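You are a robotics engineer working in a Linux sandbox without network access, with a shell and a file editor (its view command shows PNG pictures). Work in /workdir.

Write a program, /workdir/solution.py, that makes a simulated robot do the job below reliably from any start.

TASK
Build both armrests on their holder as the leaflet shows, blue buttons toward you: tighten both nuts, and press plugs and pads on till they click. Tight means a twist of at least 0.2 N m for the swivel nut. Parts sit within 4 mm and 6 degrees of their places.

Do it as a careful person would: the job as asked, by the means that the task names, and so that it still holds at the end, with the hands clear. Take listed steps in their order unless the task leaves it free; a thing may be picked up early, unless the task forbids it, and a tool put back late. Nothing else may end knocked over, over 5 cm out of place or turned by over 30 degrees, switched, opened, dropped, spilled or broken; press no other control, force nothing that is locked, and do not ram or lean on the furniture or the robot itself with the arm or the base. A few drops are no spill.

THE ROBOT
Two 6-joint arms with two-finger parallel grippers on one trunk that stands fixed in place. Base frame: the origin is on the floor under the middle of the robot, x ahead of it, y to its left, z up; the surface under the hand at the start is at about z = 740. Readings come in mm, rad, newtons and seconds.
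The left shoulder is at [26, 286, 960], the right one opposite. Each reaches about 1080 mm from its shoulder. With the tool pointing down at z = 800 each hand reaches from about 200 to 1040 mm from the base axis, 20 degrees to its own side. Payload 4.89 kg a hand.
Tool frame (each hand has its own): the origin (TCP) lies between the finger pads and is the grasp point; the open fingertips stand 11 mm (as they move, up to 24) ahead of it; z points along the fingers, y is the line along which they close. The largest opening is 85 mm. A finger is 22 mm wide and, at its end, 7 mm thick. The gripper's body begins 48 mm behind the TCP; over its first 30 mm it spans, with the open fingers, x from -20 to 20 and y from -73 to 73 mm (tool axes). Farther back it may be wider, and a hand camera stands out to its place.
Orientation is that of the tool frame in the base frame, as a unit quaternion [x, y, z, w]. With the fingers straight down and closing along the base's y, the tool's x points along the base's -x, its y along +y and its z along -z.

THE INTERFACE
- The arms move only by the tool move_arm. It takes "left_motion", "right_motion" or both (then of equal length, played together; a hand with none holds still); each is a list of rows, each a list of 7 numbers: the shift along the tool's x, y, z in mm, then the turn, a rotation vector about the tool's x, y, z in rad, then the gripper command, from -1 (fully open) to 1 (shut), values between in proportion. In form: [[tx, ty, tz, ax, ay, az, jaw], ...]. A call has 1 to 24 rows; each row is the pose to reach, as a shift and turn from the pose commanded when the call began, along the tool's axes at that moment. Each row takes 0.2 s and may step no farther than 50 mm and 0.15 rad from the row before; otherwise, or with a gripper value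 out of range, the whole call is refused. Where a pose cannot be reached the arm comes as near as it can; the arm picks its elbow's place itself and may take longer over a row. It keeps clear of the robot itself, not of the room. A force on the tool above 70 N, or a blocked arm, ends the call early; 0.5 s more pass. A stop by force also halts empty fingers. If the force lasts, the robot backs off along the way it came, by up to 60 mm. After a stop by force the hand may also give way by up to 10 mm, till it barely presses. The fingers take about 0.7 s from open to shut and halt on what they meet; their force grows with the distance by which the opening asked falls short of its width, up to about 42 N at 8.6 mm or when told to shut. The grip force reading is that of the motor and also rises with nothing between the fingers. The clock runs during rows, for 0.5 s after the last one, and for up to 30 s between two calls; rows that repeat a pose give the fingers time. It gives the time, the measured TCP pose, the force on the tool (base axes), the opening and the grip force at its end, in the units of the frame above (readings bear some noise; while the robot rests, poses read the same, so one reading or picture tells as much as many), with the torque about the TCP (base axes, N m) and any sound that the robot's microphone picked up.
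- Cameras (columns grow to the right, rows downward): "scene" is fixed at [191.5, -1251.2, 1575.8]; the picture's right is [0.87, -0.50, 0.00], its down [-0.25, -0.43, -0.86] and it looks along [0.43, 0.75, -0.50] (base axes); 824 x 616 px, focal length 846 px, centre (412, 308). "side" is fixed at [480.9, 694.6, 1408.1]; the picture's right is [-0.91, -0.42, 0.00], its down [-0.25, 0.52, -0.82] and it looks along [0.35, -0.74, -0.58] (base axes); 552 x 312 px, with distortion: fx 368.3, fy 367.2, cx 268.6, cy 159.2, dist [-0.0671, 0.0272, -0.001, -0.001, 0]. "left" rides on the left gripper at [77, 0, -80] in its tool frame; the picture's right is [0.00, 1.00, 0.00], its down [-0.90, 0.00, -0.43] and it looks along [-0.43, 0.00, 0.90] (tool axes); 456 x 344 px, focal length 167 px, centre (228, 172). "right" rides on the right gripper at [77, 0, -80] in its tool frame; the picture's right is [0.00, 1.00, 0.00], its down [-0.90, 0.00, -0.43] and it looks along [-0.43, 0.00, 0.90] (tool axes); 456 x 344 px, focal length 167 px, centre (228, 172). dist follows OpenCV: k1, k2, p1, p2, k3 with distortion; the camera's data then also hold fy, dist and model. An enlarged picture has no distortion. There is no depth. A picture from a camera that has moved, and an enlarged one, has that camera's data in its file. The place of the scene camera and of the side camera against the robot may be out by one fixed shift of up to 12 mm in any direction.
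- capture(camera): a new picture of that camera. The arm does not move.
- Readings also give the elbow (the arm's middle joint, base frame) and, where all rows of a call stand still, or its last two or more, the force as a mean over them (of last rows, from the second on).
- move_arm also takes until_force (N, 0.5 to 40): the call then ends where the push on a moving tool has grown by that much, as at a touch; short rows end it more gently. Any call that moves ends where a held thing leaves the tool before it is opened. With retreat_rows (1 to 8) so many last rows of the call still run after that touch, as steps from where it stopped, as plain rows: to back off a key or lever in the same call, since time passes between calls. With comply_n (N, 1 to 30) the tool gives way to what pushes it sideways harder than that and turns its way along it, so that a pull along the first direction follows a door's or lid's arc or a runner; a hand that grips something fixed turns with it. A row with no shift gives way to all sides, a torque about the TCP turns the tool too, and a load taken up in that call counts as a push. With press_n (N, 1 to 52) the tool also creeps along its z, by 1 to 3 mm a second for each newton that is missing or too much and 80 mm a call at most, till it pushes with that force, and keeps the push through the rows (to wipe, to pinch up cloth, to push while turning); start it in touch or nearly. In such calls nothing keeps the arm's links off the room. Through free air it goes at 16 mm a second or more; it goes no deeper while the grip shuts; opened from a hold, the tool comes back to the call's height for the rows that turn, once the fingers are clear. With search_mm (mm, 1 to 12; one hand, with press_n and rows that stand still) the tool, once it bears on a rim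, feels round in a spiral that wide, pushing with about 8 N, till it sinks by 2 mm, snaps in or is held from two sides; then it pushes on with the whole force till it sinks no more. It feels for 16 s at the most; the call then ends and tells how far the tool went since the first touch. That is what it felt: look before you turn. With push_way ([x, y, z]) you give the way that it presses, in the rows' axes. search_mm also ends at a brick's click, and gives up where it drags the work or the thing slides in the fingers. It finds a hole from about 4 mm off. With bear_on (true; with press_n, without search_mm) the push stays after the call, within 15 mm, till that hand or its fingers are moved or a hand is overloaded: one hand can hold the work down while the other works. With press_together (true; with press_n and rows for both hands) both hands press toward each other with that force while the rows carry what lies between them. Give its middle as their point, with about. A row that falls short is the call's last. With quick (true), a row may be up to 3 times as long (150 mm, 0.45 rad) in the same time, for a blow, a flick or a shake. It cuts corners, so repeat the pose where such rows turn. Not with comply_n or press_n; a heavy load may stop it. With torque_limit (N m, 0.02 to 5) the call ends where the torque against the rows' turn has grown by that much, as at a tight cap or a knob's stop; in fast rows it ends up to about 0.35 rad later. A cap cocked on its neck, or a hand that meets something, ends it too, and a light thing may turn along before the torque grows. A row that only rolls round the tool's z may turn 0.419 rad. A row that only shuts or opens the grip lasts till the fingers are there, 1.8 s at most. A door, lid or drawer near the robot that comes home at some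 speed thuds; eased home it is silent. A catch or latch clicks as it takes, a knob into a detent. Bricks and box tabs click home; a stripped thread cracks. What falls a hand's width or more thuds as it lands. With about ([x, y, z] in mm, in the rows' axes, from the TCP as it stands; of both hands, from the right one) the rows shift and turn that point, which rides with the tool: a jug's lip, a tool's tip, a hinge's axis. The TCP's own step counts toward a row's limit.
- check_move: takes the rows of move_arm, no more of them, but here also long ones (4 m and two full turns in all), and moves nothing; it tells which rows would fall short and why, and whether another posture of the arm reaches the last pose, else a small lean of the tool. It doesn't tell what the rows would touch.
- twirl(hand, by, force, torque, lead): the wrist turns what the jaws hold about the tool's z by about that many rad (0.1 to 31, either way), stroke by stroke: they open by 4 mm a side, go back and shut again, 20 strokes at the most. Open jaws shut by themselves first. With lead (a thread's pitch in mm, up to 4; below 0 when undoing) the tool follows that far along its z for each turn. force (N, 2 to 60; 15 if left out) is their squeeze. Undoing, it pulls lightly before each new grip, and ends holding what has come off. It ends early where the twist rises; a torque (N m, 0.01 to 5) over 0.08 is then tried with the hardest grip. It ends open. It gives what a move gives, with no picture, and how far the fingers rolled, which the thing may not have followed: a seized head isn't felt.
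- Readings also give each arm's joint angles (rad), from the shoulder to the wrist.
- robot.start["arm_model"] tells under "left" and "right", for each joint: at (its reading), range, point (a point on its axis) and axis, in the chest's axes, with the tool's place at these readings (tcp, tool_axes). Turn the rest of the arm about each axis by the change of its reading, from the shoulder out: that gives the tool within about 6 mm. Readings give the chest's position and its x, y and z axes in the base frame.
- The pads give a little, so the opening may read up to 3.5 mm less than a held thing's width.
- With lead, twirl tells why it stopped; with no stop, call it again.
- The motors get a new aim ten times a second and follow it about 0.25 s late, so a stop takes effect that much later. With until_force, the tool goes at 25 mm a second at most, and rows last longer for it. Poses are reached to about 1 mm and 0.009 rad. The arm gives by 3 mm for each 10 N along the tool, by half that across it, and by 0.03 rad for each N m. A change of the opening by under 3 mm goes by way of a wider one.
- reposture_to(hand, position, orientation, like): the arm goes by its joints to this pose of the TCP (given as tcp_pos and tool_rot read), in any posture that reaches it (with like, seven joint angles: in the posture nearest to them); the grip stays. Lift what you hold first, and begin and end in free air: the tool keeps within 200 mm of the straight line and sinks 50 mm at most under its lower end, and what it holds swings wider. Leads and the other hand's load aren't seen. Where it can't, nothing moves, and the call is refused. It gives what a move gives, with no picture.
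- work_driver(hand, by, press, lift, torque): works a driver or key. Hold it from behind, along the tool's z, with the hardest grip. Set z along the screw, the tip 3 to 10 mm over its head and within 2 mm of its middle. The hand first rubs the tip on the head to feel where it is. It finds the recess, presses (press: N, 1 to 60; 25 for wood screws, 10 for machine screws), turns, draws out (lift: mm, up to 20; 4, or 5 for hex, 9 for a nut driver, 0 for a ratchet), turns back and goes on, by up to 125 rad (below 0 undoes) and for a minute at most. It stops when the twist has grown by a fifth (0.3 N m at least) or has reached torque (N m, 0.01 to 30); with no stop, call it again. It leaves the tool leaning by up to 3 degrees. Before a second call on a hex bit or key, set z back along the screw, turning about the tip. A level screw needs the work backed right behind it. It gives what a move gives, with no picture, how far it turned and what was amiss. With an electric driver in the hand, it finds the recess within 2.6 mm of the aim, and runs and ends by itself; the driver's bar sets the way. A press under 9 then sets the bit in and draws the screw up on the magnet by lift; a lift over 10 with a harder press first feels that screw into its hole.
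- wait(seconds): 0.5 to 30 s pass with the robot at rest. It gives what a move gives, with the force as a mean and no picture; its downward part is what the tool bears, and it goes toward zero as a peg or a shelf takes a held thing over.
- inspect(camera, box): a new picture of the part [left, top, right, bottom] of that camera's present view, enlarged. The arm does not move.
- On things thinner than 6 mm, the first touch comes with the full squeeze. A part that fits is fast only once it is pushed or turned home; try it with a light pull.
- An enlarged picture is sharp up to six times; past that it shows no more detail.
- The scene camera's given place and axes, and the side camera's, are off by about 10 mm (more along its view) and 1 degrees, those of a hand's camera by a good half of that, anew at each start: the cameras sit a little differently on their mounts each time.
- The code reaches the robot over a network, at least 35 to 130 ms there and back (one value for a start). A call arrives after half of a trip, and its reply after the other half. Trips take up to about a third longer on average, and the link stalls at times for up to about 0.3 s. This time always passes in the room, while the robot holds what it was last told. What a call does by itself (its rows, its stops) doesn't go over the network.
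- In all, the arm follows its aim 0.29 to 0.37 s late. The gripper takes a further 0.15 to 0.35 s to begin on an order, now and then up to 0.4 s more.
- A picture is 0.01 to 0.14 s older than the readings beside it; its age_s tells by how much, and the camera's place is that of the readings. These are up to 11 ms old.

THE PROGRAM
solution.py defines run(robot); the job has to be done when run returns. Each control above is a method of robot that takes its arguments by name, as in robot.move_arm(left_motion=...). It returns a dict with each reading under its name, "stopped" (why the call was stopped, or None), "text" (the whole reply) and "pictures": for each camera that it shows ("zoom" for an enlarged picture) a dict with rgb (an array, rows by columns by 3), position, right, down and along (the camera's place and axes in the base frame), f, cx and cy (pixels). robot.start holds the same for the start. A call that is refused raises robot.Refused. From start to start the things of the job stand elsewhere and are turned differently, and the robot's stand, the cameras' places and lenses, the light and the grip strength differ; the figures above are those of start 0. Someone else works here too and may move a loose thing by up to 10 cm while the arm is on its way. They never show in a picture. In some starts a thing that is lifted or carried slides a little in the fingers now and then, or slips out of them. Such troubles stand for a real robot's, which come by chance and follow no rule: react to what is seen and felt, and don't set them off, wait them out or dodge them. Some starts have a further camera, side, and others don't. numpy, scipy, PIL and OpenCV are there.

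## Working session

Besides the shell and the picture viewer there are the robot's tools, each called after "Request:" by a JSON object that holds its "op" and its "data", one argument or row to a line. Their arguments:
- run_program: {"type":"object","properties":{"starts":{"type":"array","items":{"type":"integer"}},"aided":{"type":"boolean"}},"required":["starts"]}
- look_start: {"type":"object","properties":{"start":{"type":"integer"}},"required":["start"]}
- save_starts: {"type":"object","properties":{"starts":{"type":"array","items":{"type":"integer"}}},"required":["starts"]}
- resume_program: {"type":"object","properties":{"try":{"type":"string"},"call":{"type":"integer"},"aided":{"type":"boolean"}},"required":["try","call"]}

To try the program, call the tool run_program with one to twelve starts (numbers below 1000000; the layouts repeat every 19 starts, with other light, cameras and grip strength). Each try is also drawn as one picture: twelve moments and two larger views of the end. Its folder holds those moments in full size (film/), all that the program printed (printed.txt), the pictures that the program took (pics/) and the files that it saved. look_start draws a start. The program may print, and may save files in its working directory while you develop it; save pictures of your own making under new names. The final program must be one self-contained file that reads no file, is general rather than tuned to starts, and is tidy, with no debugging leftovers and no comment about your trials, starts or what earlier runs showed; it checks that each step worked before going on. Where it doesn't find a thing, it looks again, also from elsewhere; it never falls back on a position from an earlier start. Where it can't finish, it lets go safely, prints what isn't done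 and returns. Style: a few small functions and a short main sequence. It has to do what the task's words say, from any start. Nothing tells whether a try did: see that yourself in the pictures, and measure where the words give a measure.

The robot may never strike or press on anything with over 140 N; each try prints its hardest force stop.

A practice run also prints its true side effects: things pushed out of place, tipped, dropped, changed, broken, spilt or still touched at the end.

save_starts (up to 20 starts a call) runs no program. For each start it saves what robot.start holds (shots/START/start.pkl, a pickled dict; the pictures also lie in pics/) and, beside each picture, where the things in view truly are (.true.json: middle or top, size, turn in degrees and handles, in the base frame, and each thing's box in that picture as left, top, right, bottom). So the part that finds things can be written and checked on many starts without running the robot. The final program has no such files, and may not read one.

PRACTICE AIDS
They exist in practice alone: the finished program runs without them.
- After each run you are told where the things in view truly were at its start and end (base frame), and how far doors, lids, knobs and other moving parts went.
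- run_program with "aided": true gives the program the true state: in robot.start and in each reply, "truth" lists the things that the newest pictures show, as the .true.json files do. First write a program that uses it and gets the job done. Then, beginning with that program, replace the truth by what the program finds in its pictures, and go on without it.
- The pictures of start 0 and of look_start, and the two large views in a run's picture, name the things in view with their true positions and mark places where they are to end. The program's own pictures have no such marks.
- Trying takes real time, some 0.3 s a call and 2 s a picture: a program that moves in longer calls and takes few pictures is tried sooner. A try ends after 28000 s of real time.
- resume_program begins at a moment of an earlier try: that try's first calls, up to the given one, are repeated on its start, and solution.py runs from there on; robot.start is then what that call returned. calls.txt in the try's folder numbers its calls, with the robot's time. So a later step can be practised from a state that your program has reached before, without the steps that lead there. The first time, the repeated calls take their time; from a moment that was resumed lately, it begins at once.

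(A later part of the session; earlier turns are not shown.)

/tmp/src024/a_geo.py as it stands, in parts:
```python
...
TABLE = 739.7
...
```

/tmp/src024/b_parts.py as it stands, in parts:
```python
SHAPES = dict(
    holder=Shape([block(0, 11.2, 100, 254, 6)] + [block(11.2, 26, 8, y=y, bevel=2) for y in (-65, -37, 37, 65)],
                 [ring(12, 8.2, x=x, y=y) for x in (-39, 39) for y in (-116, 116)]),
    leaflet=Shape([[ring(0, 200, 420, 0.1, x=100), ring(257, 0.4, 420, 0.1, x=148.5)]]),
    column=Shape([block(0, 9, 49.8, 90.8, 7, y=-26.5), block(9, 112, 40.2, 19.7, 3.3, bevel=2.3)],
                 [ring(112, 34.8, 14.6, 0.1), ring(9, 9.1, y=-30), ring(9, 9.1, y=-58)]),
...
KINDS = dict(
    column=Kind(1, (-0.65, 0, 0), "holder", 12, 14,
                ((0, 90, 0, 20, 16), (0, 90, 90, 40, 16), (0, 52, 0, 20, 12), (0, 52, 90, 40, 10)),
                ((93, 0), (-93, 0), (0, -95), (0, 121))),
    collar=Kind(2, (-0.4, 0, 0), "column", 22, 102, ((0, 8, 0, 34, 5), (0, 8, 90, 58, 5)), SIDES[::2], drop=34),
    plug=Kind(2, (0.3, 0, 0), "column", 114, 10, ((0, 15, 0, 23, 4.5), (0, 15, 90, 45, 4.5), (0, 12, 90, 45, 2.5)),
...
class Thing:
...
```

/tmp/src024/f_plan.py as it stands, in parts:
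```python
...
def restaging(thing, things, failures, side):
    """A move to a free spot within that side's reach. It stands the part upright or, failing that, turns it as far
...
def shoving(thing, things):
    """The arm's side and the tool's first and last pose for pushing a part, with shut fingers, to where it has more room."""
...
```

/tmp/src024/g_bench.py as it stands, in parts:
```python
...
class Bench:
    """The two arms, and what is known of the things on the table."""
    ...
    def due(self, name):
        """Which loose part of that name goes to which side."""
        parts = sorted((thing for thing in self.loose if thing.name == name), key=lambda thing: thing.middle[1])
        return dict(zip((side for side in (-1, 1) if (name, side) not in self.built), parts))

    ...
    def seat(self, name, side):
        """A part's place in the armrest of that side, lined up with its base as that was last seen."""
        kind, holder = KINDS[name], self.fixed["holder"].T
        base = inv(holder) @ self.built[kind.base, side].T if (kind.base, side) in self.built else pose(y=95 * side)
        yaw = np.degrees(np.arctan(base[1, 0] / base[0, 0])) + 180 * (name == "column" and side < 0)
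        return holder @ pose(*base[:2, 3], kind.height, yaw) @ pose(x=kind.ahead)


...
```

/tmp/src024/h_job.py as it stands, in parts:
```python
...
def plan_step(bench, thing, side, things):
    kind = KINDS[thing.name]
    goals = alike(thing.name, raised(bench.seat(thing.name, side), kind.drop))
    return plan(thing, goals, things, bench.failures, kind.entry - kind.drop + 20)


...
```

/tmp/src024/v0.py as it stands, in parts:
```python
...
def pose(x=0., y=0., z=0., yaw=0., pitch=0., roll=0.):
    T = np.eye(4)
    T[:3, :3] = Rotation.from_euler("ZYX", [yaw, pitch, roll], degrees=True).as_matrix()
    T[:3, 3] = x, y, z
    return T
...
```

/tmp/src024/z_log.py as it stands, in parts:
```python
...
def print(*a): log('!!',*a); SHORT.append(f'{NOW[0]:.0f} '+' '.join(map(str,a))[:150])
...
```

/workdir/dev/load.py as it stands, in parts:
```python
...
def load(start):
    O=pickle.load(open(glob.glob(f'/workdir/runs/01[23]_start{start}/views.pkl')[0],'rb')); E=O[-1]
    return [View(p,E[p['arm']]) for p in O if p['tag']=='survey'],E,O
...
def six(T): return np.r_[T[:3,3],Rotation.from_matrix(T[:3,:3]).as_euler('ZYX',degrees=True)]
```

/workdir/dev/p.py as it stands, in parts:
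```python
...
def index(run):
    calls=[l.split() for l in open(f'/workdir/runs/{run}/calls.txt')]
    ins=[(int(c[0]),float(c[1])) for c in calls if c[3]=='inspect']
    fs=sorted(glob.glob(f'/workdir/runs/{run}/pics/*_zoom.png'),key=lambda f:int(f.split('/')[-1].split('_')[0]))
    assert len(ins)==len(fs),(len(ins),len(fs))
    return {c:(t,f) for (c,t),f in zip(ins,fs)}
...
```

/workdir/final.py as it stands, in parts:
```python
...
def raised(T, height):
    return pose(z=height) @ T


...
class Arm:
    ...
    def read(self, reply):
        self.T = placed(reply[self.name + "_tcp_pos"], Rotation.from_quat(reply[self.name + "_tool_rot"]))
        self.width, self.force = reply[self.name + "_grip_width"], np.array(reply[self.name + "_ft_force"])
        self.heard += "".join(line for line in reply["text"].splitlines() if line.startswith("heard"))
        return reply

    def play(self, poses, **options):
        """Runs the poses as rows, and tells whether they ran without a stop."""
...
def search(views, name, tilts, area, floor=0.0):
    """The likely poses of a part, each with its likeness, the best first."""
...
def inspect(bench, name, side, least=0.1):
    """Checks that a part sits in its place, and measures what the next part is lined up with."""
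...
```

View /workdir/pics/a.png

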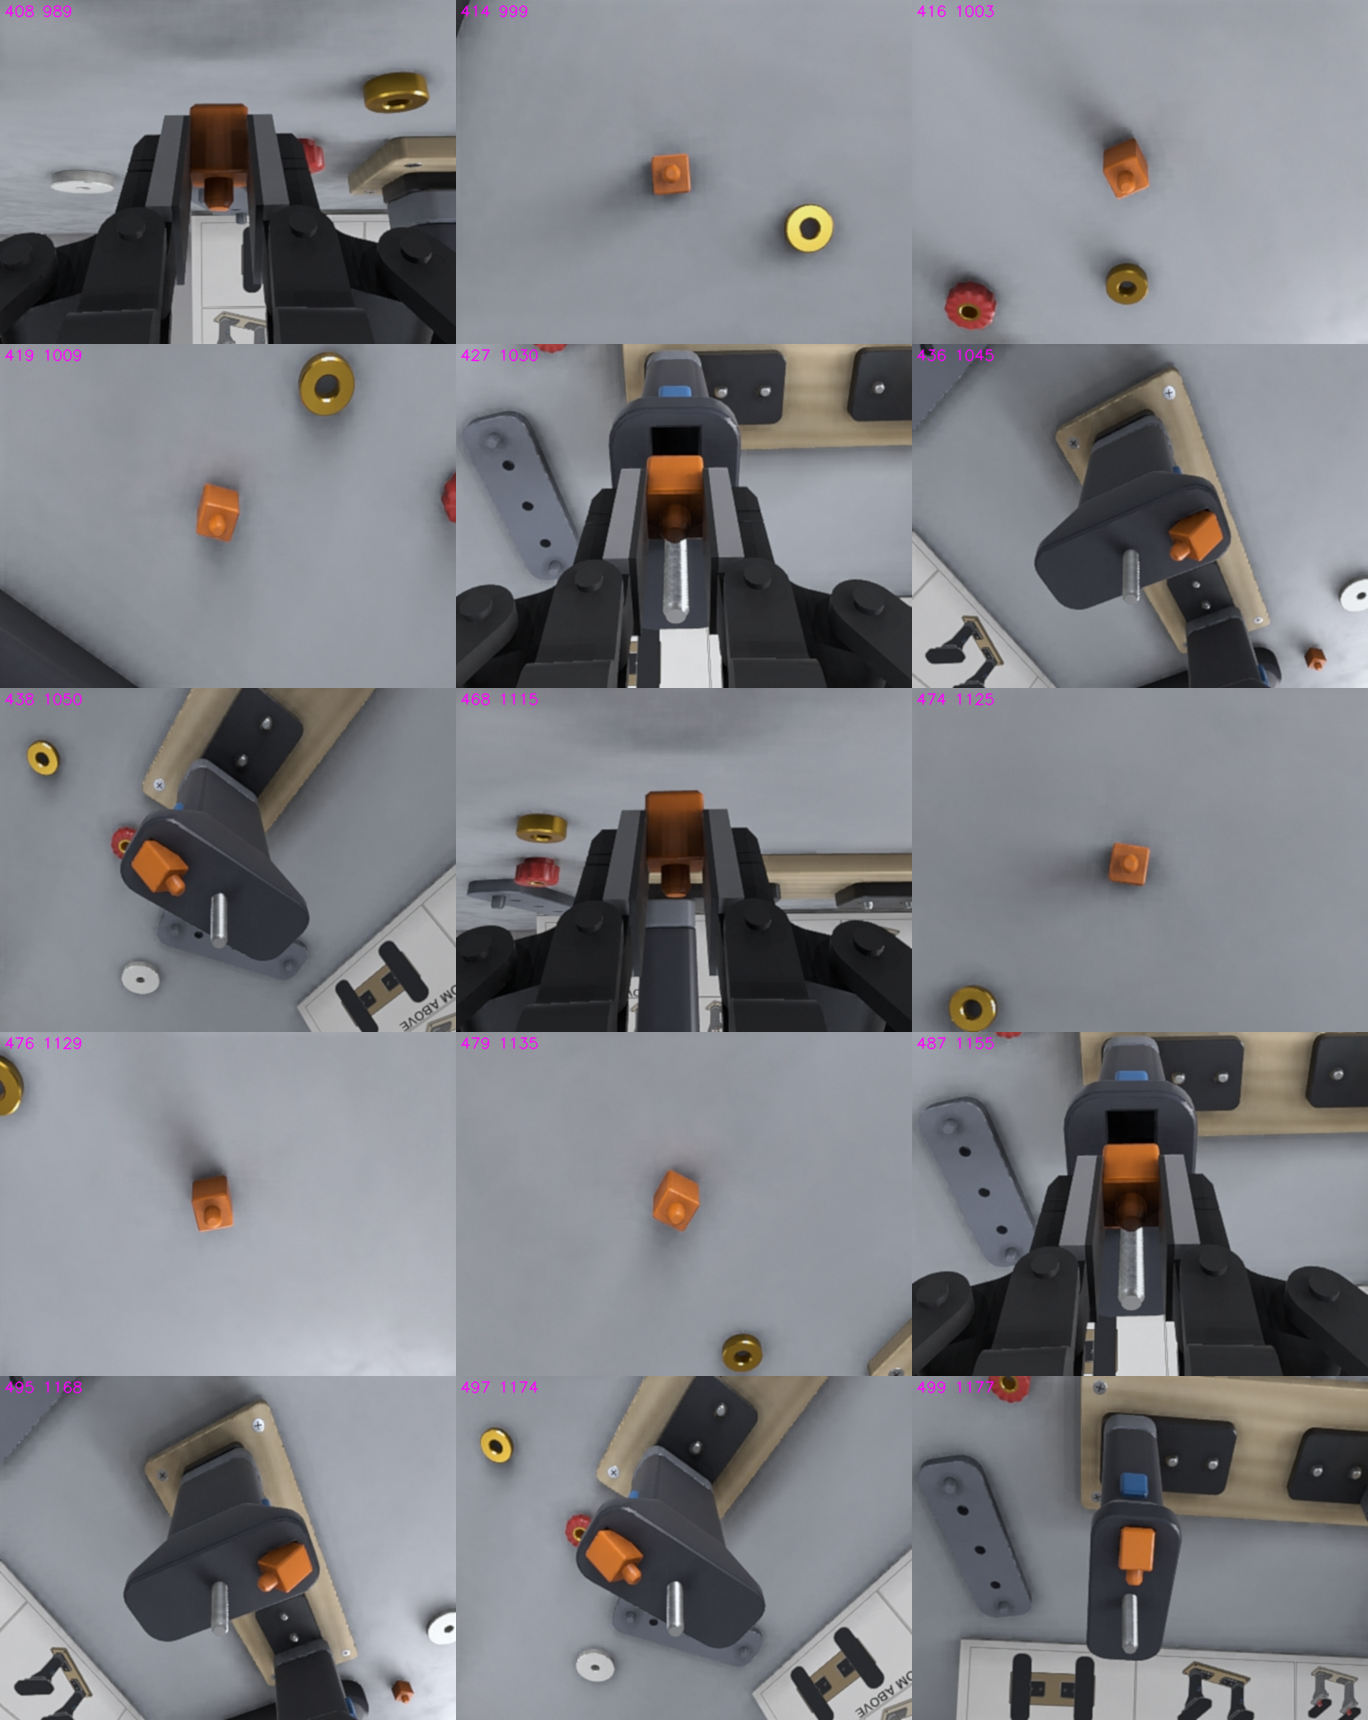

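```bash
cd /workdir; python - <<'EOF'
import json
t=json.load(open('shots/0/pics/000_scene.true.json'))['things']
print([x for x in t if 'latch' in x['name']][0])
EOF
cat > src/t_latch.py <<'EOF'


import pickle
np.set_printoptions(precision=2,suppress=True,linewidth=200)
def run(robot):
    arm=Arm(robot,'right',-1); arm.opening=0
    def look_(tag):
        r=robot.inspect(camera='right',box=[150,100,306,218])
        s=''
        for t in r.get('truth',[]):
            if ('latch' in t['name'] or 'sleeve' in t['name']) and t['centre'][1]<-200: s+=f" {t['name'][-6:]} {t['centre']} {t.get('size')} {t.get('yaw')}"
        print(tag,arm.T[:3,3],'F',arm.force,'w',arm.width,s)
    print(robot.start['text'][:600])
    look_('start')
    for k in range(13):
        arm.play([raised(arm.aim,-1)]*4); look_(k)
EOF
cat final.py src/t_latch.py > solution.py
```

```text
{'name': 'swivel latch', 'centre': [719.0, 41.0, 753.0], 'size': [16.0, 16.0, 27.0], 'yaw': 51.0, 'tilt': 0, 'foot_top_z': [740.0, 767.0], 'box': [305, 296, 315, 310]}
```

Request:
{"op": "resume_program", "data": {
  "try": "024_start304",
  "call": 273,
  "aided": true
}}

```text
start 304: the program ran to its end; ended at 631 s after 27 calls; force stops 0; side effects: arm latch1 is still touched; picture: runs/025_start304/film.png
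truly, at the start (base frame, mm): armrest column middle [1041.0, 284.0, 796.0], turned 158.0 degrees; guide collar middle [864.0, 236.0, 748.0], turned 62.0 degrees; armrest sleeve middle [854.0, 348.0, 821.0], turned 2.0 degrees; swivel latch middle [719.0, 41.0, 753.0], turned 51.0 degrees; swivel disc middle [661.0, -25.0, 744.0], turned 126.0 degrees; swivel plate middle [948.0, 107.0, 749.0], turned -91.0 degrees; brass spacer middle [710.0, 232.0, 744.0], turned -167.0 degrees; armrest column middle [1006.0, -613.0, 796.0], turned 54.0 degrees; guide collar middle [745.0, -409.0, 748.0], turned 68.0 degrees; armrest sleeve middle [856.0, -696.0, 821.0], turned 54.0 degrees; swivel latch middle [929.0, -498.0, 753.0], turned 110.0 degrees; swivel disc middle [839.0, -464.0, 744.0], turned -144.0 degrees; swivel plate middle [895.0, -370.0, 749.0], turned 103.0 degrees; brass spacer middle [682.0, -309.0, 744.0], turned 3.0 degrees; glide plug middle [630.0, 202.0, 750.0], turned -161.0 degrees; swivel nut middle [772.0, 282.0, 747.0], turned -164.0 degrees
truly, at the end (base frame, mm): armrest column middle [855.0, -30.0, 769.0], turned -50.0 degrees; guide collar middle [864.0, 236.0, 748.0], turned 62.0 degrees; armrest sleeve middle [805.0, 346.0, 761.0], turned 1.0 degrees; swivel latch middle [719.0, 41.0, 753.0], turned 51.0 degrees; swivel disc middle [661.0, -25.0, 744.0], turned 126.0 degrees; swivel plate middle [948.0, 107.0, 749.0], turned -91.0 degrees; brass spacer middle [710.0, 232.0, 744.0], turned -167.0 degrees; armrest column middle [801.0, -229.0, 808.0], turned -90.0 degrees; guide collar middle [801.0, -256.0, 770.0], turned 91.0 degrees; armrest sleeve middle [801.0, -256.0, 859.0], turned -91.0 degrees; swivel latch middle [760.0,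 -258.0, 915.0], turned 89.0 degrees; swivel disc middle [839.0, -464.0, 744.0], turned -144.0 degrees; swivel plate middle [895.0, -370.0, 749.0], turned 103.0 degrees; brass spacer middle [682.0, -309.0, 744.0], turned 3.0 degrees; glide plug middle [721.0, -77.0, 750.0], turned -120.0 degrees; swivel nut middle [773.0, 281.0, 747.0], turned -163.0 degrees
05]
right_ft_force: [-0.8, -0.6, -0.7]
right_ft_torque: [-0.03, 0.01, -0.01]
right_grip_width: 16.2
right_finger_force: 42.9
right_joint angles: [0.056, 0.56, 0.0, 1.408, 2.065, 1.607, 0.066]
right_elbow: [284.6, -40
start [ 761.9 -255.9  937.2] F [-0.8 -0.6 -0.7] w 16.2  sleeve [801.0, -256.0, 859.0] [46.0, 104.0, 162.0] -91.0  latch [760.0, -256.0, 925.0] [16.0, 16.0, 27.0] 89.0
0 [ 761.7 -255.8  936.2] F [ 0.   0.2 -0.3] w 16.2  sleeve [801.0, -256.0, 859.0] [46.0, 104.0, 162.0] -91.0  latch [760.0, -256.0, 924.0] [16.0, 16.0, 27.0] 89.0
1 [ 761.6 -255.7  935.2] F [-0.2 -0.1 -0.1] w 16.2  sleeve [801.0, -256.0, 859.0] [46.0, 104.0, 162.0] -91.0  latch [760.0, -256.0, 923.0] [16.0, 16.0, 27.0] 89.0
2 [ 761.8 -255.9  934.2] F [ 0.2  0.5 -0.4] w 16.2  sleeve [801.0, -256.0, 859.0] [46.0, 104.0, 162.0] -91.0  latch [760.0, -256.0, 922.0] [16.0, 16.0, 27.0] 89.0
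3 [ 761.8 -255.7  933.2] F [-0.3  0.5  0.4] w 16.2  sleeve [801.0, -256.0, 859.0] [46.0, 104.0, 162.0] -91.0  latch [760.0, -256.0, 921.0] [16.0, 16.0, 27.0] 89.0
4 [ 761.8 -255.8  932.1] F [0.1 0.  0. ] w 16.2  sleeve [801.0, -256.0, 859.0] [46.0, 104.0, 162.0] -91.0  latch [760.0, -256.0, 920.0] [16.0, 16.0, 27.0] 89.0
5 [ 761.9 -255.9  932.1] F [-0.3  0.9 -0.3] w 16.2  sleeve [801.0, -256.0, 859.0] [46.0, 104.0, 162.0] -91.0  latch [760.0, -256.0, 920.0] [16.0, 16.0, 27.0] 89.0
6 [ 761.4 -256.8  930.4] F [-0.9 -1.  -0.6] w 16.2  sleeve [801.0, -256.0, 859.0] [46.0, 104.0, 162.0] -91.0  latch [760.0, -257.0, 918.0] [16.0, 16.0, 27.0] 89.0
7 [ 761.5 -256.8  929.3] F [-0.9  0.1 -1.7] w 16.2  sleeve [801.0, -256.0, 859.0] [46.0, 104.0, 162.0] -91.0  latch [760.0, -257.0, 917.0] [16.0, 16.0, 27.0] 89.0
8 [ 762.1 -257.2  928.6] F [-0.1  0.2 -0.8] w 16.2  sleeve [801.0, -256.0, 859.0] [46.0, 104.0, 162.0] -91.0  latch [760.0, -258.0, 916.0] [16.0, 16.0, 27.0] 89.0
9 [ 762.  -257.2  928.4] F [-0.8  0.6  2.3] w 16.2  sleeve [801.0, -256.0, 859.0] [46.0, 104.0, 162.0] -91.0  latch [760.0, -258.0, 916.0] [16.0, 16.0, 27.0] 89.0
10 [ 761.9 -257.1  928.3] F [-0.3 -0.4  4.4] w 16.2  sleeve [801.0, -256.0, 859.0] [46.0, 104.0, 162.0] -91.0  latch [760.0, -257.0, 916.0] [16.0, 16.0, 27.0] 89.0
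11 [ 761.9 -257.   927.6] F [0.3 0.2 4.6] w 16.2  sleeve [801.0, -256.0, 859.0] [46.0, 104.0, 162.0] -91.0  latch [760.0, -258.0, 915.0] [16.0, 16.0, 27.0] 89.0
12 [ 761.8 -257.   927.5] F [-0.7 -0.8  8.3] w 16.2  sleeve [801.0, -256.0, 859.0] [46.0, 104.0, 162.0] -91.0  latch [760.0, -258.0, 915.0] [16.0, 16.0, 27.0] 89.0
```

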